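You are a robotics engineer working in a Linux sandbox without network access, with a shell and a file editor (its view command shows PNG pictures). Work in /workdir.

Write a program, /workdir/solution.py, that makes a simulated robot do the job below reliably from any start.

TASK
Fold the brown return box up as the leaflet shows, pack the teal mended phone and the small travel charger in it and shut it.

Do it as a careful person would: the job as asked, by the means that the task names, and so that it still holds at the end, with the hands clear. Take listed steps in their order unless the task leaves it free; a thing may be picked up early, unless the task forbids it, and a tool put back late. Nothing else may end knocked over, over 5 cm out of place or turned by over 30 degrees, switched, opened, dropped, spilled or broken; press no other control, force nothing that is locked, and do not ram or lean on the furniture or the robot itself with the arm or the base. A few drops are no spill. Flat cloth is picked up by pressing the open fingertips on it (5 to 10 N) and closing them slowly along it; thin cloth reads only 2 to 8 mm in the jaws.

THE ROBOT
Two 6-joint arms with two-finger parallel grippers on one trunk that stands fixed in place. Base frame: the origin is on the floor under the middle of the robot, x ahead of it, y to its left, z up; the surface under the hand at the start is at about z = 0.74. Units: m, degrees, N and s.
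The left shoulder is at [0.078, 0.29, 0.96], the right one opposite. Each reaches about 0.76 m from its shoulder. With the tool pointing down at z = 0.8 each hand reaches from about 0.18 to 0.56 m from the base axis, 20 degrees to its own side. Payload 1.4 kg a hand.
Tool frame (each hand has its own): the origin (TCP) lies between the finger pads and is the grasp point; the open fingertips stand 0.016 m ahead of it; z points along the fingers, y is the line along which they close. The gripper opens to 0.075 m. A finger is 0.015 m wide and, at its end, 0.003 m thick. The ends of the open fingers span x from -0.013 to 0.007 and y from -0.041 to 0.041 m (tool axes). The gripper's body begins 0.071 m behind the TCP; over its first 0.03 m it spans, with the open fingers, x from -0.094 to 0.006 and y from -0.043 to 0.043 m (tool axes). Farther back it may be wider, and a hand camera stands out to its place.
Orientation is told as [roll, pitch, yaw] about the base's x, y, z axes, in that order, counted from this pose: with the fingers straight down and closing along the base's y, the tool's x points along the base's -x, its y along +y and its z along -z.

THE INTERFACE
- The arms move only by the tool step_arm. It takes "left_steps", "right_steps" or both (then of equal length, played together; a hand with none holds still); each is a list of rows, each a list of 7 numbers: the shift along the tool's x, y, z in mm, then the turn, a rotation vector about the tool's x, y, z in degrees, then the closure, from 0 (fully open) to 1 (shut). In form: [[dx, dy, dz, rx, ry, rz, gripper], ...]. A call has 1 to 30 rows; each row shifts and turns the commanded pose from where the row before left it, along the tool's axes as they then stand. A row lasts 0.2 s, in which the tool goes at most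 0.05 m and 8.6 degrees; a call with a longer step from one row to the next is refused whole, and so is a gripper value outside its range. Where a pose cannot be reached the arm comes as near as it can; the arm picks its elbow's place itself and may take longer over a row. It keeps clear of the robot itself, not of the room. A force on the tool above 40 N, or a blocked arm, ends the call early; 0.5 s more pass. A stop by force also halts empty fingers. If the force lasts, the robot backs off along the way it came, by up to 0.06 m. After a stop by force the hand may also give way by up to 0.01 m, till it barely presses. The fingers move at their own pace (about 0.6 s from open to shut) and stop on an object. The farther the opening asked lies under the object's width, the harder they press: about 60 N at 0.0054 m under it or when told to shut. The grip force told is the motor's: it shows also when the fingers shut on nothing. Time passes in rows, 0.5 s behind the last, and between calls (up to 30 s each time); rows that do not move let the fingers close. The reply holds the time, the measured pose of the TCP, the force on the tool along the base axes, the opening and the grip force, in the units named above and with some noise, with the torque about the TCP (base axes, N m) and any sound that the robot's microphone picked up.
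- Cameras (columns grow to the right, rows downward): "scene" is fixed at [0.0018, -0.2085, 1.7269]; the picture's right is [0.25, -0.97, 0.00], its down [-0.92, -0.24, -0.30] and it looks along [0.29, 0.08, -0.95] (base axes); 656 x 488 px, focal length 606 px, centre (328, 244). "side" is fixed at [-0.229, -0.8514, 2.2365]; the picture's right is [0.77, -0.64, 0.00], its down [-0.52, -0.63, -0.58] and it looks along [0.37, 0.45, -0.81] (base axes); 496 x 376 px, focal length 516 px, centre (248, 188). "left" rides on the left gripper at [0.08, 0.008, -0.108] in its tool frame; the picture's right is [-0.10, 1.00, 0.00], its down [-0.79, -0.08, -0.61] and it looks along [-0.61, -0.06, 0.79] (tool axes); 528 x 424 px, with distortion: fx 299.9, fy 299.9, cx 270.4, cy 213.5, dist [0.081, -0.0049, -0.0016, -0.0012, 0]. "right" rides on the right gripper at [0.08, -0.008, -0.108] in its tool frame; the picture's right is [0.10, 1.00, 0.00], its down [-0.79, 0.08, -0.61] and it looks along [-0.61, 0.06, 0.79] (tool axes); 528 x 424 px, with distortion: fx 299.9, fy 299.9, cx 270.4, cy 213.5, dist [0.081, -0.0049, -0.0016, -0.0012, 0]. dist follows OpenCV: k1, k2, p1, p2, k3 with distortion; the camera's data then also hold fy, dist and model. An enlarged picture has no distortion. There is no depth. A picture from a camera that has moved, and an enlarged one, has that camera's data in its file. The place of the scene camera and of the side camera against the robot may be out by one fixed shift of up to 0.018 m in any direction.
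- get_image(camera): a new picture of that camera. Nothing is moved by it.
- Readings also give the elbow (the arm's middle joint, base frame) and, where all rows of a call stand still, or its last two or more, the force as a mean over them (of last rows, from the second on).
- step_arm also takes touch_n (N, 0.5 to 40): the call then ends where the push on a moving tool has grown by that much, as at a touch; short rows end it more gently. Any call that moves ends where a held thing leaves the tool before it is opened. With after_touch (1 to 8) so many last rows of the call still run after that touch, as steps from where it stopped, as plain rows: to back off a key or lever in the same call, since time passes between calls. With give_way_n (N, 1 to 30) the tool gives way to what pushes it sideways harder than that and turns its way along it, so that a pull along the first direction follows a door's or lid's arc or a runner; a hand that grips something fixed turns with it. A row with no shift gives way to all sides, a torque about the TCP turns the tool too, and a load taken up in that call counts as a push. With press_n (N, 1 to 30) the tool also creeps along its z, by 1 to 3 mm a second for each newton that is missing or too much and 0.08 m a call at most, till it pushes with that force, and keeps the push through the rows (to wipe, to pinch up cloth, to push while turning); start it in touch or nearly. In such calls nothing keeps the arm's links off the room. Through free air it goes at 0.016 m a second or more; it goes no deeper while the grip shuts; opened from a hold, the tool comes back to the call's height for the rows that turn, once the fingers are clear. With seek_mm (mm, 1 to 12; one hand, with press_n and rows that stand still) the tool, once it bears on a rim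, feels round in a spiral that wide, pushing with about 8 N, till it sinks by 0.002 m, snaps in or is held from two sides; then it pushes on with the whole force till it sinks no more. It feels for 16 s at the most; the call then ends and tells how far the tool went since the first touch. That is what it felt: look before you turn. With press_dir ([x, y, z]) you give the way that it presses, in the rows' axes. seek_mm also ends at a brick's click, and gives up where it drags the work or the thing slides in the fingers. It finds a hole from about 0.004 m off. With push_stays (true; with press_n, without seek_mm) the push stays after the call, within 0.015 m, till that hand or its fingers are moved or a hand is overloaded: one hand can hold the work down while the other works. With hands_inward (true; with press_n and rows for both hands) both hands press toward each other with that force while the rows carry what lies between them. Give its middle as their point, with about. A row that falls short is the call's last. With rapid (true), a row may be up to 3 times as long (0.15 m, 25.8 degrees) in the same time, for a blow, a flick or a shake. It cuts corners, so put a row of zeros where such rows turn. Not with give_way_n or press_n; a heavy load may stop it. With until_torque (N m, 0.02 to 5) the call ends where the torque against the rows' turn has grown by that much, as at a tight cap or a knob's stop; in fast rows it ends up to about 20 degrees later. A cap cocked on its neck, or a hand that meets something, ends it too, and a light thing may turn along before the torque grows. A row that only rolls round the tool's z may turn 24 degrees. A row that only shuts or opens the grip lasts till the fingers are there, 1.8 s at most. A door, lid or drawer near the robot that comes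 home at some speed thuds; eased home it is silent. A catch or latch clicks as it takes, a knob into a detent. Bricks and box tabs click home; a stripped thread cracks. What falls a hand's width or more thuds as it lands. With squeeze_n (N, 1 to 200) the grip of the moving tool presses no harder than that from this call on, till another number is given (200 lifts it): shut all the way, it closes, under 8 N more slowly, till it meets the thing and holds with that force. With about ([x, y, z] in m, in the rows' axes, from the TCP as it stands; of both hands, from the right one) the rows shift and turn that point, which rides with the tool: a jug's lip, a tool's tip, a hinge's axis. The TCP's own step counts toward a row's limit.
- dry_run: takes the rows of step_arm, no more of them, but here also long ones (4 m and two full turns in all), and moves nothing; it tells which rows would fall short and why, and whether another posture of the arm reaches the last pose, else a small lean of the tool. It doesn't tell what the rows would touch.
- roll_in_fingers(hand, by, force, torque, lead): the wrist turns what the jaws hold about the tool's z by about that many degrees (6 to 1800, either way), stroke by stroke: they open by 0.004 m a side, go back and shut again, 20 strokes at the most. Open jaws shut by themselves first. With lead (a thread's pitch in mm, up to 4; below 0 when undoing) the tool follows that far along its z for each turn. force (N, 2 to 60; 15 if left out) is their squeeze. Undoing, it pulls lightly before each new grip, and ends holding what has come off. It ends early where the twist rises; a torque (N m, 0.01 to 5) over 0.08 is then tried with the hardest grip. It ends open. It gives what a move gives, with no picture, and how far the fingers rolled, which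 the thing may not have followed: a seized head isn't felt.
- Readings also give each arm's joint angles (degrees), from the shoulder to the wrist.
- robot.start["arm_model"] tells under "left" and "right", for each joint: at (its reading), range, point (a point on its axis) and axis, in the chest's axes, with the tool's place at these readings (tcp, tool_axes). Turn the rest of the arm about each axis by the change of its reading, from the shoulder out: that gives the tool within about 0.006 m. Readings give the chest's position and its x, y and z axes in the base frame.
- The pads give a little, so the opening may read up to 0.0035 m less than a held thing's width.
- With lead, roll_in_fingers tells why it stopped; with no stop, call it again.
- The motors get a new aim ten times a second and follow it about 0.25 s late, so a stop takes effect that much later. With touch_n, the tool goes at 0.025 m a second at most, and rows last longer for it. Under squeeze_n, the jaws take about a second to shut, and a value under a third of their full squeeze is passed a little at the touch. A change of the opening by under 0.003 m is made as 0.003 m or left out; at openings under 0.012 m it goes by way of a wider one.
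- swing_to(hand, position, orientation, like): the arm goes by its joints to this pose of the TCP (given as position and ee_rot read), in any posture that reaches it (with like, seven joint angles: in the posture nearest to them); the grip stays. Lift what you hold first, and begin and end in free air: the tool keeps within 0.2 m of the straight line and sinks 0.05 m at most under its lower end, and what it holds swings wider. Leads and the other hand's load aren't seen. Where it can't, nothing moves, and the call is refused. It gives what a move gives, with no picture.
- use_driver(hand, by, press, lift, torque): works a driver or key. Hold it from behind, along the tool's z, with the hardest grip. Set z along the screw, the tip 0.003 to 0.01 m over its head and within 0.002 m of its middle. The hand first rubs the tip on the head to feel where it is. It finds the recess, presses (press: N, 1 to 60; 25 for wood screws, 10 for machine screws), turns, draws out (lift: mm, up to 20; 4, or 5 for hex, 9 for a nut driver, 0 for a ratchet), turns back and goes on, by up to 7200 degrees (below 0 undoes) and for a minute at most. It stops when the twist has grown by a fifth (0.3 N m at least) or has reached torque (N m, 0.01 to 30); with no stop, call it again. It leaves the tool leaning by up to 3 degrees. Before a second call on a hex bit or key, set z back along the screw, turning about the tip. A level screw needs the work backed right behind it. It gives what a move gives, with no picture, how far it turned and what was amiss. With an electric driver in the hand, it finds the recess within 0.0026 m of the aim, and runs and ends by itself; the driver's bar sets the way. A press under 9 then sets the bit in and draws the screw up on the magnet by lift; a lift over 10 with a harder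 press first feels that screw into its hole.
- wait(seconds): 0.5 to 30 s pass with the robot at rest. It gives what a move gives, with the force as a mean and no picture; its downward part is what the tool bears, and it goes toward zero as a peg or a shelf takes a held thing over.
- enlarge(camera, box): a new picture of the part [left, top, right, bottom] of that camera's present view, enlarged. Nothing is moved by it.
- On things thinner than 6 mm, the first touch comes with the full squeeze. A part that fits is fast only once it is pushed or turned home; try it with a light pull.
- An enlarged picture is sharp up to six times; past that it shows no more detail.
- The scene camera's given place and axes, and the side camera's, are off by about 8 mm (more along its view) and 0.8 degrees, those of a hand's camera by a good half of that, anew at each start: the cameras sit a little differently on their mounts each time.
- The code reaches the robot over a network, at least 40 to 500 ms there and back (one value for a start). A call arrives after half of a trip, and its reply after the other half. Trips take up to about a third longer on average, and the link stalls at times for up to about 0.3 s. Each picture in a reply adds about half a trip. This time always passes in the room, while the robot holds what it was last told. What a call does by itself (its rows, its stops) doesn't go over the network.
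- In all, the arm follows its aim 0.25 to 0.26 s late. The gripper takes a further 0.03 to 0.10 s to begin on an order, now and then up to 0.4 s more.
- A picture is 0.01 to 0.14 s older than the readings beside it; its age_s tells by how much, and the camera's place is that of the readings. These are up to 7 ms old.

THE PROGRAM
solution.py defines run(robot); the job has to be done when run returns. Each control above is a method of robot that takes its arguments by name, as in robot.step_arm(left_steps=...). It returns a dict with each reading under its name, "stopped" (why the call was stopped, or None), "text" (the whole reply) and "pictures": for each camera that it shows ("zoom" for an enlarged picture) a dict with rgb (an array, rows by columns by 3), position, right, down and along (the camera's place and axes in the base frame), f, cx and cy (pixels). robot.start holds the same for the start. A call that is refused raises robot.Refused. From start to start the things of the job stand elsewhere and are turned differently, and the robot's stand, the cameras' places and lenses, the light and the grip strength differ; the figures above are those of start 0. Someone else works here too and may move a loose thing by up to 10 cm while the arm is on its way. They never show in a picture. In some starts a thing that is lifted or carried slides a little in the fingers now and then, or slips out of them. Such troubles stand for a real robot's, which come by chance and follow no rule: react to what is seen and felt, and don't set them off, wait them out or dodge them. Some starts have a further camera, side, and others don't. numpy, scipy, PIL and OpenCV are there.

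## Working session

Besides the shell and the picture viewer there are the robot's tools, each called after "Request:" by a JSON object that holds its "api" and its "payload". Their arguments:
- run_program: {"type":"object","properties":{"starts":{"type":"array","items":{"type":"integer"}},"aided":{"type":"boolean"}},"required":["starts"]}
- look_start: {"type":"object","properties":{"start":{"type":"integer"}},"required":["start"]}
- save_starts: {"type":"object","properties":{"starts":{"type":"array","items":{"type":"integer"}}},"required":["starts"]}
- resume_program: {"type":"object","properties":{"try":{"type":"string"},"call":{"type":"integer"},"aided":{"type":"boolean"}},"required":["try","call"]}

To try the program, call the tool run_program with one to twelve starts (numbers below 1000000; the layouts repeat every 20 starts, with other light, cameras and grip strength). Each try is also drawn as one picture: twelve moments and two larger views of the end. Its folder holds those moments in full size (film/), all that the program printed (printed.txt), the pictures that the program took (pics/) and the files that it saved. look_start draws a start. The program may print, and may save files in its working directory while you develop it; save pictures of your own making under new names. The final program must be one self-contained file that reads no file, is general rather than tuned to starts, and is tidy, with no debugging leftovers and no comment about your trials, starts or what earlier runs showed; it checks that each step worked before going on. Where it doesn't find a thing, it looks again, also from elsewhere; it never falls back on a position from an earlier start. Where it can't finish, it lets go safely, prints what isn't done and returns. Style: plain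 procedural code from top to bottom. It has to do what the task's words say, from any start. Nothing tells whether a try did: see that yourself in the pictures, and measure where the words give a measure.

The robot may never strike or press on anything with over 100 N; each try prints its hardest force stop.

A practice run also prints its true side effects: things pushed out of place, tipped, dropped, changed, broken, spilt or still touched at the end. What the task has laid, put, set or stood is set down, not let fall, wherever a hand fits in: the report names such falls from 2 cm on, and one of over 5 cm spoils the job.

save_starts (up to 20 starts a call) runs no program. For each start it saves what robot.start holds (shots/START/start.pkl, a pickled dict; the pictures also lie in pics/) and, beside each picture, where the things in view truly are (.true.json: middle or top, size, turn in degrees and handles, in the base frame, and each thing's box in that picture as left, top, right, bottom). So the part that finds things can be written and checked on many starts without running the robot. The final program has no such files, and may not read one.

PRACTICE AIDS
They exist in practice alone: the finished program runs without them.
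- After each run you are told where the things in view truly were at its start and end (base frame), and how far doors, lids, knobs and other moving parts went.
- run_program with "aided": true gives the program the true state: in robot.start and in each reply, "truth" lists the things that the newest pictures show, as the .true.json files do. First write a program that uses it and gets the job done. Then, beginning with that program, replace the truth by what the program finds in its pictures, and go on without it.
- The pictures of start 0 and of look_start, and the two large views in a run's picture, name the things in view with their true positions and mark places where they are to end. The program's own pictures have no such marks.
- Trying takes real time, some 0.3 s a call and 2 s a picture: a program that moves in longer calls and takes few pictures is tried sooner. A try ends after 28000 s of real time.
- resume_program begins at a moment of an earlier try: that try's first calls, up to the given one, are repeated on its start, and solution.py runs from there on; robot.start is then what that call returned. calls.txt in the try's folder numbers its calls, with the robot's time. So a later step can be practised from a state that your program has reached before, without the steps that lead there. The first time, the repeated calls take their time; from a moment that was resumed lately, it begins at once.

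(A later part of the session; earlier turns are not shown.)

Request:
{"api": "run_program", "payload": {"starts": [27,31,23,22,25,30,28,34], "aided": true}}

```text
start 27: the program ran to its end; ended at 842 s after 528 calls; force stops 0; side effects: none; picture: runs/158_start27/film.png
truly, at the start (base frame, m): brown return box middle [0.507, 0.18, 0.747], turned 7.0 degrees; teal mended phone middle [0.541, -0.162, 0.754], turned 64.0 degrees; brown return box inside top [0.507, 0.182, 0.749], turned 7.0 degrees; small travel charger middle [0.411, -0.083, 0.757], turned 56.0 degrees; brown return box left back ear middle [0.397, 0.247, 0.747], turned to 0.0 degrees (shut 90.0, open 0.0); brown return box left side middle [0.407, 0.167, 0.747], turned to -0.0 degrees (shut 90.0, open 0.0); brown return box left lid wing middle [0.397, 0.327, 0.747], turned to 0.0 degrees (shut 90.0, open 0.0); brown return box left front ear middle [0.418, 0.086, 0.747], turned to -0.0 degrees (shut 90.0, open 0.0); brown return box back wall middle [0.497, 0.261, 0.747], turned to 0.0 degrees (shut 90.0, open 0.0); brown return box lid middle [0.488, 0.336, 0.747], turned to -0.0 degrees (shut 90.0, open 0.0); brown return box front wall middle [0.518, 0.099, 0.747], turned to 0.0 degrees (shut 90.0, open 0.0); brown return box lid flap middle [0.479, 0.407, 0.747], turned to -0.0 degrees (shut 90.0, open 0.0); brown return box wall top middle [0.52, 0.077, 0.747], turned to 0.0 degrees (shut 90.0, open 0.0); brown return box inner wall middle [0.523, 0.054, 0.747], turned to 0.0 degrees (shut 90.0, open 0.0); brown return box right back ear middle [0.597, 0.273, 0.747], turned to 0.0 degrees (shut 90.0, open 0.0); brown return box right lid wing middle [0.578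, 0.35, 0.747], turned to 0.0 degrees (shut 90.0, open 0.0)
truly, at the end (base frame, m): brown return box middle [0.414, 0.135, 0.747], turned 0.0 degrees; teal mended phone middle [0.541, -0.161, 0.754], turned 64.0 degrees; brown return box inside top [0.414, 0.137, 0.749], turned 0.0 degrees; small travel charger middle [0.411, -0.082, 0.757], turned 56.0 degrees; brown return box lid flap middle [0.414, 0.314, 0.866], turned to 1.4 degrees (shut 90.0, open 0.0); brown return box left lid wing middle [0.323, 0.267, 0.816], turned to 0.1 degrees (shut 90.0, open 0.0); brown return box lid middle [0.414, 0.265, 0.814], turned to 5.3 degrees (shut 90.0, open 0.0); brown return box left back ear middle [0.355, 0.192, 0.767], turned to 93.5 degrees (shut 90.0, open 0.0); brown return box back wall middle [0.414, 0.211, 0.76], turned to 41.0 degrees (shut 90.0, open 0.0); brown return box right lid wing middle [0.505, 0.267, 0.816], turned to 0.2 degrees (shut 90.0, open 0.0); brown return box left side middle [0.332, 0.135, 0.767], turned to 88.4 degrees (shut 90.0, open 0.0); brown return box right back ear middle [0.474, 0.192, 0.767], turned to 93.2 degrees (shut 90.0, open 0.0)
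truly, parts that move: brown return box left back ear turns from 90 (shut) to 0 (open) degrees: 0 at the start, -2.6 to 171 on the way, 93.5 at the end; brown return box left side turns from 90 (shut) to 0 (open) degrees: -0 at the start, -0 to 135.7 on the way, 88.4 at the end; brown return box left lid wing turns from 90 (shut) to 0 (open) degrees: 0 at the start, 0 to 0.1 on the way, 0.1 at the end; brown return box left front ear turns from 90 (shut) to 0 (open) degrees: -0 at the start, -2.6 to 150.1 on the way, 89.5 at the end; brown return box back wall turns from 90 (shut) to 0 (open) degrees: 0 at the start, -0.8 to 90.4 on the way, 41 at the end; brown return box lid turns from 90 (shut) to 0 (open) degrees: -0 at the start, -0.9 to 16.2 on the way, 5.3 at the end; brown return box front wall turns from 90 (shut) to 0 (open) degrees: 0 at the start, -0.8 to 91.6 on the way, 89.3 at the end; brown return box lid flap turns from 90 (shut) to 0 (open) degrees: -0 at the start, -0 to 1.4 on the way, 1.4 at the end
cal 0.75 3.0 [(7, 2), (7, 1)] edge 0.311 -1 0.384
59 lay th 487,241,92
f 1.4 r 0 f 4.9 c -5 127 first 488,247,94 Lside 41
r 0 f 2.8 c -1 166 first 488,249,95 Lside 74
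f 2.1 r 58 f 4.2 c 0 230 second 490,247,92 ERR [-1.3 -3.6 -0.4] Rside 77(82)
lag 5 254 move t 424,176,2 ERR [-2.2 -0.7 -0.3]
367 ears 426,180,2 LfrE 83(84) LbkE 93(94) RfrE 78 RbkE 93(94)
aside 22.5 f 3.9 f 3.9 SHORT press_tab:1604/finish_fr ['left row 6 (row 6:  meet the other arm;  0.008 m and 1.0)']
SHORT press_tab:1608/finish_fr ['left row 1 (row 1:  meet the other arm;  0.02 m and 6.0)']
Could not front this time: a hand could not get to its place
SHORT clear_han:1178/until ['right row 1 (row 1:  meet the other arm;  0.01 m and 0.0)']
SHORT clear_han:1178/until ['right row 1 (row 1:  meet the other arm;  0.033 m and 2.0)']
SHORT clear_han:1178/until ['left row 1 (row 1: joint 4 at its end (1 is at the shoulder);  0.008 m and 3.0)']
SHORT withdraw:1057/clear_han ['right row 5 (row 5:  meet the other arm;  0.003 m and 0.0)']
461 front 428,183,1 fr 87 top 2(79!) inner 0(100!) Lside 88(88) Rside 87
lag 3 481 move t 427,136,-0
>> 513 click, click 525 back 426,134,-0 bk 46(41)
Could not flap this time: the left hand cannot reach its work
526 flap 426,134,-0
Could not flap this time: the left hand cannot reach its work
527 flap 426,134,-0
Could not flap this time: the left hand cannot reach its work
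528 flap 426,134,-0
NOT DONE: could not flap

start 31: the program ran to its end; ended at 875 s after 580 calls; force stops 0; side effects: none; picture: runs/158_start31/film.png
truly, at the start (base frame, m): brown return box middle [0.503, 0.169, 0.747], turned -93.0 degrees; teal mended phone middle [0.51, -0.158, 0.754], turned 116.0 degrees; brown return box inside top [0.504, 0.169, 0.749], turned -93.0 degrees; small travel charger middle [0.405, -0.106, 0.757], turned 83.0 degrees; brown return box left front ear middle [0.426, 0.274, 0.747], turned to -0.0 degrees (shut 90.0, open 0.0); brown return box inner wall middle [0.376, 0.176, 0.747], turned to 0.0 degrees (shut 90.0, open 0.0); brown return box left side middle [0.508, 0.27, 0.747], turned to 0.0 degrees (shut 90.0, open 0.0); brown return box wall top middle [0.399, 0.175, 0.747], turned to 0.0 degrees (shut 90.0, open 0.0); brown return box front wall middle [0.421, 0.174, 0.747], turned to -0.0 degrees (shut 90.0, open 0.0)
truly, at the end (base frame, m): brown return box middle [0.363, 0.126, 0.747], turned -3.0 degrees; teal mended phone middle [0.511, -0.158, 0.754], turned 116.0 degrees; brown return box inside top [0.363, 0.128, 0.749], turned -3.0 degrees; small travel charger middle [0.405, -0.105, 0.757], turned 83.0 degrees; brown return box lid flap middle [0.373, 0.307, 0.861], turned to 1.5 degrees (shut 90.0, open 0.0); brown return box left lid wing middle [0.28, 0.267, 0.809], turned to 0.0 degrees (shut 90.0, open 0.0); brown return box lid middle [0.371, 0.26, 0.807], turned to 24.3 degrees (shut 90.0, open 0.0); brown return box left back ear middle [0.308, 0.188, 0.766], turned to 90.3 degrees (shut 90.0, open 0.0); brown return box right lid wing middle [0.462, 0.257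, 0.809], turned to 0.2 degrees (shut 90.0, open 0.0); brown return box back wall middle [0.368, 0.206, 0.756], turned to 25.0 degrees (shut 90.0, open 0.0); brown return box left side middle [0.282, 0.131, 0.767], turned to 91.1 degrees (shut 90.0, open 0.0); brown return box right back ear middle [0.426, 0.181, 0.767], turned to 91.2 degrees (shut 90.0, open 0.0); brown return box left front ear middle [0.303, 0.071, 0.766], turned to 89.5 degrees (shut 90.0, open 0.0)
truly, parts that move: brown return box left front ear turns from 90 (shut) to 0 (open) degrees: -0 at the start, -2.8 to 153.5 on the way, 89.5 at the end; brown return box inner wall turns from 90 (shut) to 0 (open) degrees: 0 at the start, 0 to 109.6 on the way, 105.6 at the end; brown return box left side turns from 90 (shut) to 0 (open) degrees: 0 at the start, -2.5 to 135.8 on the way, 91.1 at the end; brown return box wall top turns from 90 (shut) to 0 (open) degrees: 0 at the start, -0.2 to 98.2 on the way, 72.9 at the end; brown return box front wall turns from 90 (shut) to 0 (open) degrees: -0 at the start, -1 to 91.7 on the way, 89.6 at the end; brown return box right front ear turns from 90 (shut) to 0 (open) degrees: -0 at the start, -5 to 152.1 on the way, 89.5 at the end; brown return box right side turns from 90 (shut) to 0 (open) degrees: 0 at the start, 0 to 137 on the way, 88.3 at the end; brown return box back wall turns from 90 (shut) to 0 (open) degrees: -0 at the start, -0.8 to 25 on the way, 25 at the end
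cal 0.71 2.5 [(7, 3), (7, 6)] edge 0.305 -3 0.325
59 lay th 377,228,-97
f 1.4 r 28 f 2.8 c -3 118 first 379,232,-97 Rside 76(74)
f 2.1 r 58 f 2.8 c -1 179 second 381,228,-98 Lside 77(78)
lag 4 203 move t 379,173,-3
311 ears 380,174,-4 LfrE 83(85) LbkE 91(91) RfrE 79 RbkE 92(92)
aside 15 f 3.2 f 3.2 SHORT ease_off:359/press_tab ['right row 2 (row 2:  meet the other arm;  0.005 m and 1.0)']
SHORT ease_off:359/press_tab ['right row 3 (row 3:  meet the other arm;  0.017 m and 2.0)']
Could not front this time: a hand could not get to its place
>> 416 click, click SHORT clear_han:1178/until ['right row 1 (row 1:  meet the other arm;  0.027 m and 1.0)']
SHORT clear_han:1178/until ['right row 1 (row 1:  meet the other arm;  0.033 m and 2.0)']
SHORT withdraw:1057/clear_han ['right row 6 (row 6:  meet the other arm;  0.014 m and 1.0)']
429 front 379,184,-4 fr 88 top 0(80!) inner 84(99!) Lside 88(88) Rside 88(88)
lag 4 449 move t 357,132,-3
493 back 356,131,-3 top 0(76!)
538 back 356,131,-4
580 back 356,129,-4 bk 7(25!) lid 42(24!)
NOT DONE: could not back

start 23: the program ran to its end; ended at 1477 s after 919 calls; force stops 0; side effects: none; picture: runs/158_start23/film.png
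truly, at the start (base frame, m): brown return box middle [0.36, 0.168, 0.747], turned -36.0 degrees; teal mended phone middle [0.382, -0.218, 0.754], turned -21.0 degrees; brown return box inside top [0.361, 0.169, 0.749], turned -36.0 degrees; small travel charger middle [0.432, -0.121, 0.757], turned 101.0 degrees; brown return box front wall middle [0.313, 0.102, 0.747], turned to -0.0 degrees (shut 90.0, open 0.0); brown return box wall top middle [0.299, 0.083, 0.747], turned to 0.0 degrees (shut 90.0, open 0.0); brown return box inner wall middle [0.286, 0.065, 0.747], turned to 0.0 degrees (shut 90.0, open 0.0); brown return box left front ear middle [0.23, 0.16, 0.747], turned to 0.0 degrees (shut 90.0, open 0.0); brown return box left side middle [0.278, 0.227, 0.747], turned to 0.0 degrees (shut 90.0, open 0.0); brown return box right front ear middle [0.394, 0.042, 0.747], turned to -0.0 degrees (shut 90.0, open 0.0); brown return box right side middle [0.442, 0.109, 0.747], turned to -0.0 degrees (shut 90.0, open 0.0); brown return box back wall middle [0.407, 0.234, 0.747], turned to 0.0 degrees (shut 90.0, open 0.0); brown return box left back ear middle [0.325, 0.292, 0.747], turned to 0.0 degrees (shut 90.0, open 0.0); brown return box right back ear middle [0.489, 0.174, 0.747], turned to 0.0 degrees (shut 90.0, open 0.0); brown return box lid middle [0.452, 0.296, 0.747], turned to -0.0 degrees (shut 90.0, open 0.0); brown return box left lid wing middle [0.379, 0.351, 0.747], turned to 0.0 degrees (shut 90.0, open 0.0)
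truly, at the end (base frame, m): brown return box middle [0.348, 0.113, 0.747], turned -7.0 degrees; teal mended phone middle [0.358, 0.134, 0.757], turned -10.0 degrees; brown return box inside top [0.348, 0.115, 0.749], turned -7.0 degrees; small travel charger middle [0.352, 0.085, 0.76], turned -8.0 degrees; brown return box left back ear middle [0.297, 0.179, 0.766], turned to 89.2 degrees (shut 90.0, open 0.0); brown return box back wall middle [0.356, 0.176, 0.767], turned to 85.0 degrees (shut 90.0, open 0.0); brown return box left lid wing middle [0.274, 0.127, 0.788], turned to 96.9 degrees (shut 90.0, open 0.0); brown return box left side middle [0.268, 0.123, 0.767], turned to 90.9 degrees (shut 90.0, open 0.0); brown return box lid middle [0.349, 0.123, 0.801], turned to 80.3 degrees (shut 90.0, open 0.0); brown return box right back ear middle [0.414, 0.164, 0.767], turned to 89.1 degrees (shut 90.0, open 0.0)
truly, parts that move: brown return box front wall turns from 90 (shut) to 0 (open) degrees: -0 at the start, -1.5 to 91.7 on the way, 89.2 at the end; brown return box wall top turns from 90 (shut) to 0 (open) degrees: 0 at the start, -0.2 to 98.2 on the way, 94.2 at the end; brown return box inner wall turns from 90 (shut) to 0 (open) degrees: 0 at the start, 0 to 108.8 on the way, 84.8 at the end; brown return box left front ear turns from 90 (shut) to 0 (open) degrees: 0 at the start, -6.7 to 153.9 on the way, 89.5 at the end; brown return box left side turns from 90 (shut) to 0 (open) degrees: 0 at the start, -1.3 to 137.5 on the way, 90.9 at the end; brown return box right front ear turns from 90 (shut) to 0 (open) degrees: -0 at the start, -1.8 to 151.2 on the way, 89.5 at the end; brown return box right side turns from 90 (shut) to 0 (open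) degrees: -0 at the start, -0 to 135.3 on the way, 89.7 at the end; brown return box back wall turns from 90 (shut) to 0 (open) degrees: 0 at the start, -1.7 to 90.7 on the way, 85 at the end
cal 0.67 2.3 [(7, 3), (7, 6)] edge 0.244 0 0.196
55 lay th 366,169,-88
f 2.1 r 42 f 1.4 c -9 118 first 372,179,-89 Rside 74
f 1.4 r 58 f 2.8 c -5 178 second 382,172,-87 Lside 80(80)
lag 5 201 move t 385,171,-0
311 ears 386,174,-0 LfrE 84(87) LbkE 94(94) RfrE 81 RbkE 93(94)
aside 15 f 3.2 f 3.2 >> 390 click, click >> 400 thud STOP withdraw:1058/finish_fr row 12 (right hand): the held thing left the tool; the comm
408 front m95/100 418,210,0 RbkE 83(83)
lag 4 431 move t 345,70,0 ERR [-1.9 -0.7 -0.2]
474 back 343,69,1 bk 42(41) lid 8(7) RbkE 91(90)
f 4.9 r 58 f 0.0 c 1 539 flap 342,71,0 flap 59(64)
lag 4 562 move t 480,115,90
f 4.9 [ the other arm] r 50 f 0.7 c 0 662 left w 483,120,92 Lwing 94
f 5.6 r 58 f 1.4 c 1 762 right  485,117,90 Rwing 96(96)
lag 6 786 move t 348,107,-7
phone 0.03 [-8.  -1.6  0. ] -0.84
820 phone 348,107,-7
858 charge 348,107,-7
919 lid 349,115,-7 bk 86(85) lid 80(80) Rwing 124

start 22: the program ran to its end; ended at 1540 s after 965 calls; force stops 0; side effects: none; picture: runs/158_start22/film.png
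truly, at the start (base frame, m): brown return box middle [0.51, 0.247, 0.747], turned 135.0 degrees; teal mended phone middle [0.472, -0.142, 0.754], turned -161.0 degrees; brown return box inside top [0.509, 0.246, 0.749], turned 135.0 degrees; small travel charger middle [0.411, -0.047, 0.757], turned -152.0 degrees; brown return box right lid wing middle [0.332, 0.199, 0.747], turned to 0.0 degrees (shut 90.0, open 0.0); brown return box right back ear middle [0.382, 0.262, 0.747], turned to 0.0 degrees (shut 90.0, open 0.0); brown return box lid middle [0.398, 0.136, 0.747], turned to 0.0 degrees (shut 90.0, open 0.0); brown return box back wall middle [0.452, 0.19, 0.747], turned to -0.0 degrees (shut 90.0, open 0.0); brown return box right side middle [0.439, 0.319, 0.747], turned to 0.0 degrees (shut 90.0, open 0.0); brown return box lid flap middle [0.347, 0.086, 0.747], turned to 0.0 degrees (shut 90.0, open 0.0); brown return box left lid wing middle [0.46, 0.07, 0.747], turned to 0.0 degrees (shut 90.0, open 0.0); brown return box right front ear middle [0.498, 0.377, 0.747], turned to -0.0 degrees (shut 90.0, open 0.0); brown return box left back ear middle [0.523, 0.118, 0.747], turned to 0.0 degrees (shut 90.0, open 0.0); brown return box front wall middle [0.568, 0.304, 0.747], turned to -0.0 degrees (shut 90.0, open 0.0); brown return box left side middle [0.581, 0.175, 0.747], turned to 0.0 degrees (shut 90.0, open 0.0); brown return box wall top middle [0.584, 0.32, 0.747], turned to 0.0 degrees (shut 90.0, open 0.0)
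truly, at the end (base frame, m): brown return box middle [0.357, 0.136, 0.747], turned -5.0 degrees; teal mended phone middle [0.36, 0.152, 0.757], turned 177.0 degrees; brown return box inside top [0.357, 0.138, 0.749], turned -5.0 degrees; small travel charger middle [0.346, 0.113, 0.76], turned 177.0 degrees; brown return box left back ear middle [0.304, 0.2, 0.766], turned to 89.5 degrees (shut 90.0, open 0.0); brown return box back wall middle [0.362, 0.199, 0.767], turned to 86.9 degrees (shut 90.0, open 0.0); brown return box left lid wing middle [0.282, 0.148, 0.771], turned to 95.3 degrees (shut 90.0, open 0.0); brown return box left side middle [0.276, 0.144, 0.767], turned to 91.9 degrees (shut 90.0, open 0.0); brown return box lid middle [0.357, 0.143, 0.785], turned to 94.5 degrees (shut 90.0, open 0.0); brown return box right back ear middle [0.421, 0.189, 0.767], turned to 89.5 degrees (shut 90.0, open 0.0); brown return box left front ear middle [0.295, 0.083, 0.766], turned to 89.5 degrees (shut 90.0, open 0.0); brown return box right lid wing middle [0.433, 0.134, 0.771], turned to 92.9 degrees (shut 90.0, open 0.0); brown return box wall top middle [0.351, 0.078, 0.787], turned to 82.6 degrees (shut 90.0, open 0.0); brown return box lid flap middle [0.352, 0.086, 0.768], turned to 84.8 degrees (shut 90.0, open 0.0); brown return box right side middle [0.438, 0.129, 0.767], turned to 89.6 degrees (shut 90.0, open 0.0); brown return box inner wall middle [0.352, 0.082, 0.768], turned to 96.2 degrees (shut 90.0, open 0.0)
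truly, parts that move: brown return box right lid wing turns from 90 (shut) to 0 (open) degrees: 0 at the start, 0 to 172 on the way, 92.9 at the end; brown return box right back ear turns from 90 (shut) to 0 (open) degrees: 0 at the start, -7.7 to 168.7 on the way, 89.5 at the end; brown return box lid turns from 90 (shut) to 0 (open) degrees: 0 at the start, -1 to 94.5 on the way, 94.5 at the end; brown return box back wall turns from 90 (shut) to 0 (open) degrees: -0 at the start, -1 to 90.8 on the way, 86.9 at the end; brown return box right side turns from 90 (shut) to 0 (open) degrees: 0 at the start, -0.9 to 138 on the way, 89.6 at the end; brown return box lid flap turns from 90 (shut) to 0 (open) degrees: 0 at the start, 0 to 120.5 on the way, 84.8 at the end; brown return box left lid wing turns from 90 (shut) to 0 (open) degrees: 0 at the start, 0 to 172 on the way, 95.3 at the end; brown return box right front ear turns from 90 (shut) to 0 (open) degrees: -0 at the start, -7.7 to 150.4 on the way, 89.5 at the end
cal 0.87 3.1 [(7, 4), (4, 3)] edge 0.343 0 0.294
55 lay th 423,274,89
f 2.1 r 0 f 3.5 c -5 121 first 423,282,91 ERR [ 0.1 -2.1  0.5] Lside 71(70)
f 2.1 r 58 f 2.8 c -3 182 second 424,277,89 ERR [-0.8 -2.1 -0.5] Rside 78(81)
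lag 5 205 move t 379,170,1
315 ears 381,173,1 LfrE 84(87) LbkE 93(94) RfrE 82 RbkE 92(93)
aside 15 f 3.9 f 3.9 >> 398 click, click 415 front 380,179,0
lag 5 436 move t 346,142,1
480 back 342,135,1 bk 44(41)
blocked r[ -2 108  73] w0 F[2 3 0] box+0+0+0t0 | bk 41, fr 89, Lside 89, Rside 89, top 84 
off crease_fl:1727/flap [ -2.4  -4.8 -15.9] [58.  55.6 61.4 32.8 -2.4 89.7] [ 0.1 -2.1  1.  -0.9  0.3  0.4] [-0.  -1.  -0.9  0.4 -0.   0. ] 0.016
Could not flap this time: something is in the way of the right hand
511 flap 342,135,1
f 4.2 r 58 f 0.7 c 1 576 flap 342,138,0 flap 58(68!)
lag 4 594 move t 490,174,90 ERR [ 1.7 -0.6  0.4] flap 58(68!)
f 5.6 r 50 f 2.1 c -1 691 left w 494,181,93 flap 58(68!) Lwing 93(96)
f 4.9 r 58 f 1.4 c 0 789 right  496,179,92 flap 58(68!) Rwing 94(94)
lag 7 814 move t 350,130,-6
phone 0.06 [6.9 0.8 0. ] -0.18
phone 0.03 [-12.3  -3.    0. ] -0.8
phone 0.06 [6.1 2.  0. ] -0.65
phone 0.03 [-6.6 -0.8  0. ] -0.85
864 phone 350,130,-6
904 charge 350,130,-6
965 lid 355,139,-5 bk 88(87) lid 92(94) flap 86(85)

start 25: the program ran to its end; ended at 1395 s after 902 calls; force stops 0; side effects: none; picture: runs/158_start25/film.png
truly, at the start (base frame, m): brown return box middle [0.481, 0.249, 0.747], turned 134.0 degrees; teal mended phone middle [0.525, -0.035, 0.754], turned 40.0 degrees; brown return box inside top [0.479, 0.248, 0.749], turned 134.0 degrees; small travel charger middle [0.305, -0.094, 0.757], turned -83.0 degrees; brown return box right lid wing middle [0.303, 0.202, 0.747], turned to 0.0 degrees (shut 90.0, open 0.0); brown return box right back ear middle [0.352, 0.265, 0.747], turned to 0.0 degrees (shut 90.0, open 0.0); brown return box lid middle [0.368, 0.139, 0.747], turned to 0.0 degrees (shut 90.0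, open 0.0); brown return box back wall middle [0.422, 0.192, 0.747], turned to -0.0 degrees (shut 90.0, open 0.0); brown return box right side middle [0.41, 0.321, 0.747], turned to 0.0 degrees (shut 90.0, open 0.0); brown return box lid flap middle [0.317, 0.089, 0.747], turned to 0.0 degrees (shut 90.0, open 0.0); brown return box left lid wing middle [0.43, 0.072, 0.747], turned to 0.0 degrees (shut 90.0, open 0.0); brown return box left back ear middle [0.494, 0.121, 0.747], turned to 0.0 degrees (shut 90.0, open 0.0); brown return box right front ear middle [0.469, 0.379, 0.747], turned to -0.0 degrees (shut 90.0, open 0.0); brown return box front wall middle [0.539, 0.306, 0.747], turned to -0.0 degrees (shut 90.0, open 0.0); brown return box left side middle [0.551, 0.177, 0.747], turned to 0.0 degrees (shut 90.0, open 0.0); brown return box wall top middle [0.555, 0.322, 0.747], turned to 0.0 degrees (shut 90.0, open 0.0)
truly, at the end (base frame, m): brown return box middle [0.496, 0.186, 0.747], turned 92.0 degrees; teal mended phone middle [0.526, -0.035, 0.754], turned 40.0 degrees; brown return box inside top [0.494, 0.186, 0.749], turned 92.0 degrees; small travel charger middle [0.305, -0.094, 0.757], turned -84.0 degrees; brown return box right lid wing middle [0.356, 0.272, 0.811], turned to 1.4 degrees (shut 90.0, open 0.0); brown return box lid flap middle [0.321, 0.179, 0.86], turned to 62.6 degrees (shut 90.0, open 0.0); brown return box lid middle [0.361, 0.18, 0.809], turned to 0.1 degrees (shut 90.0, open 0.0); brown return box right back ear middle [0.436, 0.243, 0.767], turned to 91.2 degrees (shut 90.0, open 0.0); brown return box right side middle [0.493, 0.268, 0.767], turned to 88.4 degrees (shut 90.0, open 0.0); brown return box back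 wall middle [0.419, 0.183, 0.76], turned to 39.9 degrees (shut 90.0, open 0.0); brown return box left lid wing middle [0.372, 0.101, 0.821], turned to 76.5 degrees (shut 90.0, open 0.0); brown return box right front ear middle [0.552, 0.246, 0.768], turned to 89.5 degrees (shut 90.0, open 0.0)
truly, parts that move: brown return box right lid wing turns from 90 (shut) to 0 (open) degrees: 0 at the start, 0 to 1.5 on the way, 1.4 at the end; brown return box right back ear turns from 90 (shut) to 0 (open) degrees: 0 at the start, -7.1 to 167.6 on the way, 91.2 at the end; brown return box lid turns from 90 (shut) to 0 (open) degrees: 0 at the start, -0.4 to 13.6 on the way, 0.1 at the end; brown return box back wall turns from 90 (shut) to 0 (open) degrees: -0 at the start, -0.3 to 90.7 on the way, 39.9 at the end; brown return box right side turns from 90 (shut) to 0 (open) degrees: 0 at the start, -1.5 to 137.8 on the way, 88.4 at the end; brown return box lid flap turns from 90 (shut) to 0 (open) degrees: 0 at the start, 0 to 115.8 on the way, 62.6 at the end; brown return box left lid wing turns from 90 (shut) to 0 (open) degrees: 0 at the start, 0 to 130.4 on the way, 76.5 at the end; brown return box left back ear turns from 90 (shut) to 0 (open) degrees: 0 at the start, -1.5 to 168.2 on the way, 91.8 at the end
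cal 0.84 3.2 [(6, 3), (7, 5)] edge 0.344 3 0.25
59 lay th 423,271,91
f 2.1 r 0 Could not first this time: a crease does not yield
137 first 426,284,93 Lside 54(52)
r 0 f 3.5 c -3 183 first 426,287,94
r 0 f 2.8 c -4 218 first 426,291,95 Lside 72(70)
STOP pin:1068/raise_out row 11 (right hand): the arm was blocked; the commanded pos
Could not second this time: stopped in row 11 (right hand): the arm was blocked; the commanded pose is now the measured one
242 second 426,291,95
f 2.8 r 58 f 2.1 c 1 303 second 427,290,93 ERR [ 0.6 -2.  -0.9] Rside 76(79)
lag 4 324 move t 387,168,3
428 ears 387,171,3 LfrE 82(84) LbkE 92(92) RfrE 80 RbkE 91(92)
aside 15 f 3.2 f 3.2 >> 508 click, click 525 front 378,184,3
lag 3 543 move t 353,140,3
587 back 354,135,3 bk 42(42)
blocked r[ -3 113  71] w0 F[2 3 0] box+1-1+1t0 | bk 42, fr 89, Lside 89, Rside 88, top 79 
off crease_fl:1727/flap [ -3.2  -3.2 -15.6] [56.  56.8 62.8 26.8 -4.8 83.3] [-0.5 -2.3  1.9 -1.6  0.1  0.2] [ 0.1 -1.2 -0.4  0.1  0.  -0.3] 0.016
Could not flap this time: something is in the way of the right hand
618 flap 354,135,3
f 4.2 r 58 f 0.0 c 1 685 flap 353,138,2 flap 57(63)
lag 7 707 move t 484,182,90
f 6.3 r 50 f 2.8 c -2 809 left w 488,189,92 Lwing 76(76)
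r 50 f 0.0 c 0 855 left w 488,189,93
r 50 f 0.0 c 0 902 left w 488,189,93
NOT DONE: could not left wing

start 30: the program ran to its end; ended at 503 s after 324 calls; force stops 0; side effects: none; picture: runs/158_start30/film.png
truly, at the start (base frame, m): brown return box middle [0.372, 0.291, 0.747], turned -90.0 degrees; teal mended phone middle [0.463, -0.084, 0.754], turned -86.0 degrees; brown return box inside top [0.373, 0.291, 0.749], turned -90.0 degrees; small travel charger middle [0.351, -0.008, 0.757], turned 76.0 degrees; brown return box left side middle [0.372, 0.392, 0.747], turned to -0.0 degrees (shut 90.0, open 0.0); brown return box left front ear middle [0.289, 0.392, 0.747], turned to -0.0 degrees (shut 90.0, open 0.0); brown return box front wall middle [0.29, 0.291, 0.747], turned to -0.0 degrees (shut 90.0, open 0.0); brown return box wall top middle [0.268, 0.291, 0.747], turned to 0.0 degrees (shut 90.0, open 0.0); brown return box inner wall middle [0.245, 0.291, 0.747], turned to 0.0 degrees (shut 90.0, open 0.0); brown return box left back ear middle [0.452, 0.392, 0.747], turned to 0.0 degrees (shut 90.0, open 0.0); brown return box back wall middle [0.453, 0.291, 0.747], turned to 0.0 degrees (shut 90.0, open 0.0); brown return box right side middle [0.372, 0.19, 0.747], turned to 0.0 degrees (shut 90.0, open 0.0); brown return box right front ear middle [0.29, 0.19, 0.747], turned to -0.0 degrees (shut 90.0, open 0.0); brown return box left lid wing middle [0.531, 0.382, 0.747], turned to 0.0 degrees (shut 90.0, open 0.0); brown return box right back ear middle [0.453, 0.19, 0.747], turned to 0.0 degrees (shut 90.0, open 0.0); brown return box lid middle [0.529, 0.291, 0.747], turned to 0.0 degrees (shut 90.0, open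 0.0)
truly, at the end (base frame, m): brown return box middle [0.383, 0.167, 0.752], turned 0.0 degrees; teal mended phone middle [0.463, -0.084, 0.754], turned -86.0 degrees; brown return box inside top [0.383, 0.169, 0.754], turned 0.0 degrees; small travel charger middle [0.353, -0.009, 0.757], turned 75.0 degrees; brown return box left lid wing middle [0.293, 0.327, 0.748], turned to 0.0 degrees (shut 90.0, open 0.0); brown return box lid flap middle [0.384, 0.395, 0.747], turned to 0.0 degrees (shut 90.0, open 0.0); brown return box lid middle [0.384, 0.324, 0.748], turned to 1.0 degrees (shut 90.0, open 0.0); brown return box left back ear middle [0.314, 0.224, 0.776], turned to 95.9 degrees (shut 90.0, open 0.0); brown return box back wall middle [0.383, 0.248, 0.748], turned to 1.8 degrees (shut 90.0, open 0.0); brown return box left side middle [0.294, 0.168, 0.77], turned to 66.6 degrees (shut 90.0, open 0.0); brown return box right lid wing middle [0.475, 0.326, 0.748], turned to 0.0 degrees (shut 90.0, open 0.0); brown return box right back ear middle [0.449, 0.225, 0.774], turned to 92.5 degrees (shut 90.0, open 0.0); brown return box left front ear middle [0.315, 0.108, 0.783], turned to 83.3 degrees (shut 90.0, open 0.0); brown return box right side middle [0.47, 0.167, 0.771], turned to 74.2 degrees (shut 90.0, open 0.0); black lead middle [0.303, -0.83, 0.742]
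truly, parts that move: brown return box left side turns from 90 (shut) to 0 (open) degrees: -0 at the start, -0.4 to 134.2 on the way, 66.6 at the end; brown return box left front ear turns from 90 (shut) to 0 (open) degrees: -0 at the start, -0.6 to 150.8 on the way, 83.3 at the end; brown return box front wall turns from 90 (shut) to 0 (open) degrees: -0 at the start, -0.9 to 1.4 on the way, 1.1 at the end; brown return box wall top turns from 90 (shut) to 0 (open) degrees: 0 at the start, -0.2 to 0.5 on the way, 0.5 at the end; brown return box inner wall turns from 90 (shut) to 0 (open) degrees: 0 at the start, 0 to 0.7 on the way, 0.6 at the end; brown return box left back ear turns from 90 (shut) to 0 (open) degrees: 0 at the start, -0.6 to 172 on the way, 95.9 at the end; brown return box back wall turns from 90 (shut) to 0 (open) degrees: 0 at the start, -0.3 to 1.8 on the way, 1.8 at the end; brown return box right side turns from 90 (shut) to 0 (open) degrees: 0 at the start, 0 to 137.2 on the way, 74.2 at the end
cal 0.66 2.7 [(7, 3), (7, 7)] edge 0.357 0 0.221
f 2.1 r 14 f 2.1 c -4 97 first 379,297,-90 Rside 72(74)
f 2.1 r 58 f 0.7 c -1 153 second 383,290,-89 Lside 70(70)
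lag 5 176 move t 386,166,-1 ERR [-1.9  0.2 -0.9]
285 ears 388,168,-0 LfrE 81(83) LbkE 96(96) RfrE 80 RbkE 91(92)
aside 15 blocked r[ -29 -161   19] w0 F[-1  0  7] box-1+0+1t6 | LfrE 83, RfrE 81, Rside 89 
off raise_fro:1541/fold_fron [ 1.   8.6 13.8] [ 27.4  39.9 132.8 -39.1 -36.4  49.6] [-0.4  2.4  1.   1.9  5.  -1.1] [ 0.1  0.5  0.5  1.2  2.8 -0.6] 0.016
Could not front this time: something is in the way of the right hand
324 front 388,168,0 TILT 3
NOT DONE: could not front

start 28: the program ran to its end; ended at 1621 s after 1116 calls; force stops 0; side effects: none; picture: runs/158_start28/film.png
truly, at the start (base frame, m): brown return box middle [0.536, 0.14, 0.747], turned 144.0 degrees; teal mended phone middle [0.603, -0.223, 0.754], turned 87.0 degrees; brown return box inside top [0.535, 0.139, 0.749], turned 144.0 degrees; small travel charger middle [0.392, -0.221, 0.757], turned -114.0 degrees; brown return box right front ear middle [0.502, 0.266, 0.747], turned to -0.0 degrees (shut 90.0, open 0.0); brown return box right side middle [0.454, 0.2, 0.747], turned to 0.0 degrees (shut 90.0, open 0.0); brown return box right back ear middle [0.407, 0.134, 0.747], turned to 0.0 degrees (shut 90.0, open 0.0)
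truly, at the end (base frame, m): brown return box middle [0.373, 0.055, 0.747], turned -16.0 degrees; teal mended phone middle [0.372, 0.071, 0.757], turned -6.0 degrees; brown return box inside top [0.373, 0.057, 0.749], turned -16.0 degrees; small travel charger middle [0.356, 0.033, 0.76], turned 174.0 degrees; brown return box left lid wing middle [0.318, 0.139, 0.832], turned to 94.1 degrees (shut 90.0, open 0.0); brown return box lid flap middle [0.394, 0.128, 0.901], turned to -33.7 degrees (shut 90.0, open 0.0); brown return box lid middle [0.395, 0.131, 0.832], turned to 52.8 degrees (shut 90.0, open 0.0); brown return box left back ear middle [0.333, 0.128, 0.766], turned to 89.0 degrees (shut 90.0, open 0.0); brown return box back wall middle [0.394, 0.127, 0.762], turned to 46.6 degrees (shut 90.0, open 0.0); brown return box left side middle [0.295, 0.078, 0.767], turned to 91.3 degrees (shut 90.0, open 0.0)
truly, parts that move: brown return box right front ear turns from 90 (shut) to 0 (open) degrees: -0 at the start, -7.6 to 148.5 on the way, 89.5 at the end; brown return box right side turns from 90 (shut) to 0 (open) degrees: 0 at the start, -2.5 to 137.9 on the way, 89.8 at the end; brown return box right back ear turns from 90 (shut) to 0 (open) degrees: 0 at the start, -7.6 to 168.5 on the way, 89 at the end; brown return box back wall turns from 90 (shut) to 0 (open) degrees: -0 at the start, -1.6 to 90.7 on the way, 46.6 at the end; brown return box right lid wing turns from 90 (shut) to 0 (open) degrees: 0 at the start, 0 to 172 on the way, 95.3 at the end; brown return box lid turns from 90 (shut) to 0 (open) degrees: -0 at the start, -1.1 to 96.1 on the way, 52.8 at the end; brown return box front wall turns from 90 (shut) to 0 (open) degrees: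 -0 at the start, -0.6 to 91.7 on the way, 89.2 at the end; brown return box wall top turns from 90 (shut) to 0 (open) degrees: -0 at the start, -0.2 to 97.9 on the way, 83.9 at the end
cal 0.75 3.0 [(7, 3), (7, 4)] edge 0.214 0 0.327
55 lay th m96/100 430,136,92
f 2.1 r 28 f 1.4 c -3 123 first 431,140,93 Lside 78
f 1.4 r 58 f 4.2 c -1 181 second 433,138,91 Rside 80(81)
lag 6 204 move t 381,141,0
312 ears 382,145,0 LfrE 82(83) LbkE 92(93) RfrE 80 RbkE 91(92)
aside 15 f 2.5 f 2.5 >> 389 click, click STOP withdraw:1058/finish_fr row 13 (right hand): the held thing left the tool; the comm
407 front 406,160,-0 RbkE 83(83)
lag 3 429 move t 373,41,0
468 back 372,41,1 bk 43(41) RbkE 90
f 5.6 r 58 f 0.0 c 1 535 flap 371,43,0 flap 60(60)
lag 6 558 move t 522,85,90
f 8.4 [ the other arm] r 50 f 1.4 c 1 668 left w 527,91,92 Lwing 91
f 6.3 r 58 f 0.7 c 1 774 right  530,87,90 Rwing 96(96)
lag 4 798 move t 378,111,-7
860 phone 378,112,-7
895 charge 378,111,-7
957 lid 381,120,-7 bk 74(45!) lid 10(48!) flap 62(13!) Rwing 105(96!)
1018 lid m64/100 369,47,-22 ERR [ -5.6 -14.1  -0.1] bk 78(52!) lid 8(56!) flap 62(-34!)
1019 lid m55/100 364,82,-113 ERR [-10.1  20.7 -90.8] bk 36(52!) lid 60(56) flap 62(-34!) Lwing 116(94!)
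1026 lid m46/100 362,81,-112 ERR [-12.8  19.5 -89.8] bk 9(52!) lid 114(56!) flap 7(-34!) LbkE 0(89!) Lwing 116(94!) RbkE 12 Rwing 124
1027 lid m92/100 375,63,-22 bk 78(52!) lid 18(56!) flap 4(-34!) Lwing 102(94!)
1034 lid m92/100 376,63,-22 bk 48(52) lid 54(56) flap 9(-34!) Rwing 93
lag 4 1054 move t m92/100 377,106,-6 flap 9(-32!)
1116 lid m91/100 373,53,-17 bk 60(47!) lid 29(53!) flap 9(-34!)
NOT DONE: could not lid

start 34: the program ran to its end; ended at 1841 s after 1090 calls; force stops 0; side effects: none; picture: runs/158_start34/film.png
truly, at the start (base frame, m): brown return box middle [0.516, 0.102, 0.747], turned 113.0 degrees; teal mended phone middle [0.485, -0.292, 0.754], turned -117.0 degrees; brown return box inside top [0.515, 0.102, 0.749], turned 113.0 degrees; small travel charger middle [0.33, -0.169, 0.757], turned 27.0 degrees; brown return box right back ear middle [0.403, 0.164, 0.747], turned to 0.0 degrees (shut 90.0, open 0.0); brown return box right side middle [0.477, 0.196, 0.747], turned to 0.0 degrees (shut 90.0, open 0.0); brown return box right lid wing middle [0.334, 0.125, 0.747], turned to 0.0 degrees (shut 90.0, open 0.0); brown return box right front ear middle [0.553, 0.227, 0.747], turned to -0.0 degrees (shut 90.0, open 0.0); brown return box back wall middle [0.441, 0.071, 0.747], turned to -0.0 degrees (shut 90.0, open 0.0); brown return box lid middle [0.371, 0.042, 0.747], turned to 0.0 degrees (shut 90.0, open 0.0)
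truly, at the end (base frame, m): brown return box middle [0.365, 0.058, 0.747], turned -16.0 degrees; teal mended phone middle [0.369, 0.066, 0.757], turned 175.0 degrees; brown return box inside top [0.365, 0.059, 0.749], turned -16.0 degrees; small travel charger middle [0.37, 0.024, 0.76], turned -10.0 degrees; brown return box left lid wing middle [0.313, 0.152, 0.833], turned to 96.6 degrees (shut 90.0, open 0.0); brown return box lid flap middle [0.392, 0.154, 0.899], turned to -35.5 degrees (shut 90.0, open 0.0); brown return box lid middle [0.389, 0.145, 0.831], turned to 47.0 degrees (shut 90.0, open 0.0); brown return box left back ear middle [0.324, 0.13, 0.766], turned to 89.8 degrees (shut 90.0, open 0.0); brown return box back wall middle [0.385, 0.131, 0.761], turned to 42.5 degrees (shut 90.0, open 0.0); brown return box left side middle [0.287, 0.079, 0.767], turned to 91.9 degrees (shut 90.0, open 0.0); brown return box right lid wing middle [0.457, 0.112, 0.833], turned to 101.2 degrees (shut 90.0, open 0.0)
truly, parts that move: brown return box right back ear turns from 90 (shut) to 0 (open) degrees: 0 at the start, -8.3 to 167.8 on the way, 88.9 at the end; brown return box right side turns from 90 (shut) to 0 (open) degrees: 0 at the start, -2.1 to 138.3 on the way, 89.8 at the end; brown return box right lid wing turns from 90 (shut) to 0 (open) degrees: 0 at the start, 0 to 171.9 on the way, 101.2 at the end; brown return box right front ear turns from 90 (shut) to 0 (open) degrees: -0 at the start, -8.3 to 149.4 on the way, 89.5 at the end; brown return box back wall turns from 90 (shut) to 0 (open) degrees: -0 at the start, -1.4 to 90.8 on the way, 42.5 at the end; brown return box lid turns from 90 (shut) to 0 (open) degrees: 0 at the start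, -0.7 to 93.7 on the way, 47 at the end; brown return box lid flap turns from 90 (shut) to 0 (open) degrees: 0 at the start, -94 to 119.5 on the way, -35.5 at the end; brown return box left back ear turns from 90 (shut) to 0 (open) degrees: 0 at the start, -0.6 to 172 on the way, 89.8 at the end
   again left 3
cal 0.88 2.9 [(7, 5), (7, 4)] edge 0.187 5 0.255
73 lay th 426,110,96
f 2.1 r 42 f 0.0 c -5 136 first 429,119,97 Lside 74
f 2.1 r 58 f 4.2 c -1 196 second 431,116,95 ERR [-1.3 -1.9  0.1] Rside 81(82)
lag 6 219 move t 384,115,7 ERR [-1.9 -0.8 -0.2]
324 ears 386,117,7 LfrE 82 LbkE 95(96) RfrE 80 RbkE 92(94)
aside 15 f 3.2 f 3.2 >> 418 click, click 435 front 391,135,7
lag 2 454 move t 359,5,4 ERR [-0.5 -1.8  0.1]
495 back 360,-0,4 bk 36 lid 12(3!)
f 6.3 r 58 f 3.5 c 0 569 flap 361,1,4 lid 10(2!) flap 62(69)
lag 6 592 move t 489,64,90 lid 10(2!)
f 7.0 [ the other arm] r 50 f 2.1 c -1 690 left w 491,70,92 Lwing 94
f 8.4 r 58 f 4.9 c 0 810 right  495,67,90 Rwing 104(103)
lag 7 834 move t 355,106,-6
865 phone 356,106,-6
897 charge 356,106,-6
959 lid 361,111,-7 bk 60(51!) lid 36(46!) LbkE 89(89)
1019 lid 364,120,-4 bk 49(43) lid 36(45!) flap 68(23!)
STOP track:345/shut_lid row 1 (left hand): the held thing left the tool; the comman
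1082 lid m87/100 358,57,-15 bk 37(42) lid 36(47!) flap 68(-36!) Rwing 84(101!)
1083 lid m87/100 358,58,-15 lid 25(47!) flap 68(-36!) Rwing 90(101!)
1090 lid m90/100 358,57,-15 bk 66(42!) lid 7(47!) flap 34(-36!) LbkE 11(90!) Lwing 99(97) Rwing 95(101)
NOT DONE: could not lid
```

```bash
cd /workdir; ls; wc -l src/*.py; cat mk.sh; ls runs | tail -12
```

```text
__pycache__
mk.sh
pics
runs
shots
solution.py
src
src_078
src_108
src_122
src_139
src_147
src_154
start0
w
   412 src/a_core.py
   375 src/b_see.py
    43 src/c_box.py
   156 src/c_fit.py
   258 src/d_move.py
   207 src/dev.py
    72 src/e_cal.py
   413 src/f_fold.py
    13 src/full.py
   138 src/g_lid.py
   156 src/h_things.py
   100 src/i_run.py
    13 src/x.py
  2356 total
#!/bin/bash
cd /workdir/src; if [ $# = 0 ]; then set a_core.py b_see.py c_box.py c_fit.py d_move.py f_fold.py g_lid.py h_things.py dev.py e_cal.py i_run.py x.py; fi; cat "$@" > ../solution.py; python3 -m py_compile ../solution.py
154_start39
155_start23
156_start23
157_start0
158_start22
158_start23
158_start25
158_start27
158_start28
158_start30
158_start31
158_start34
```

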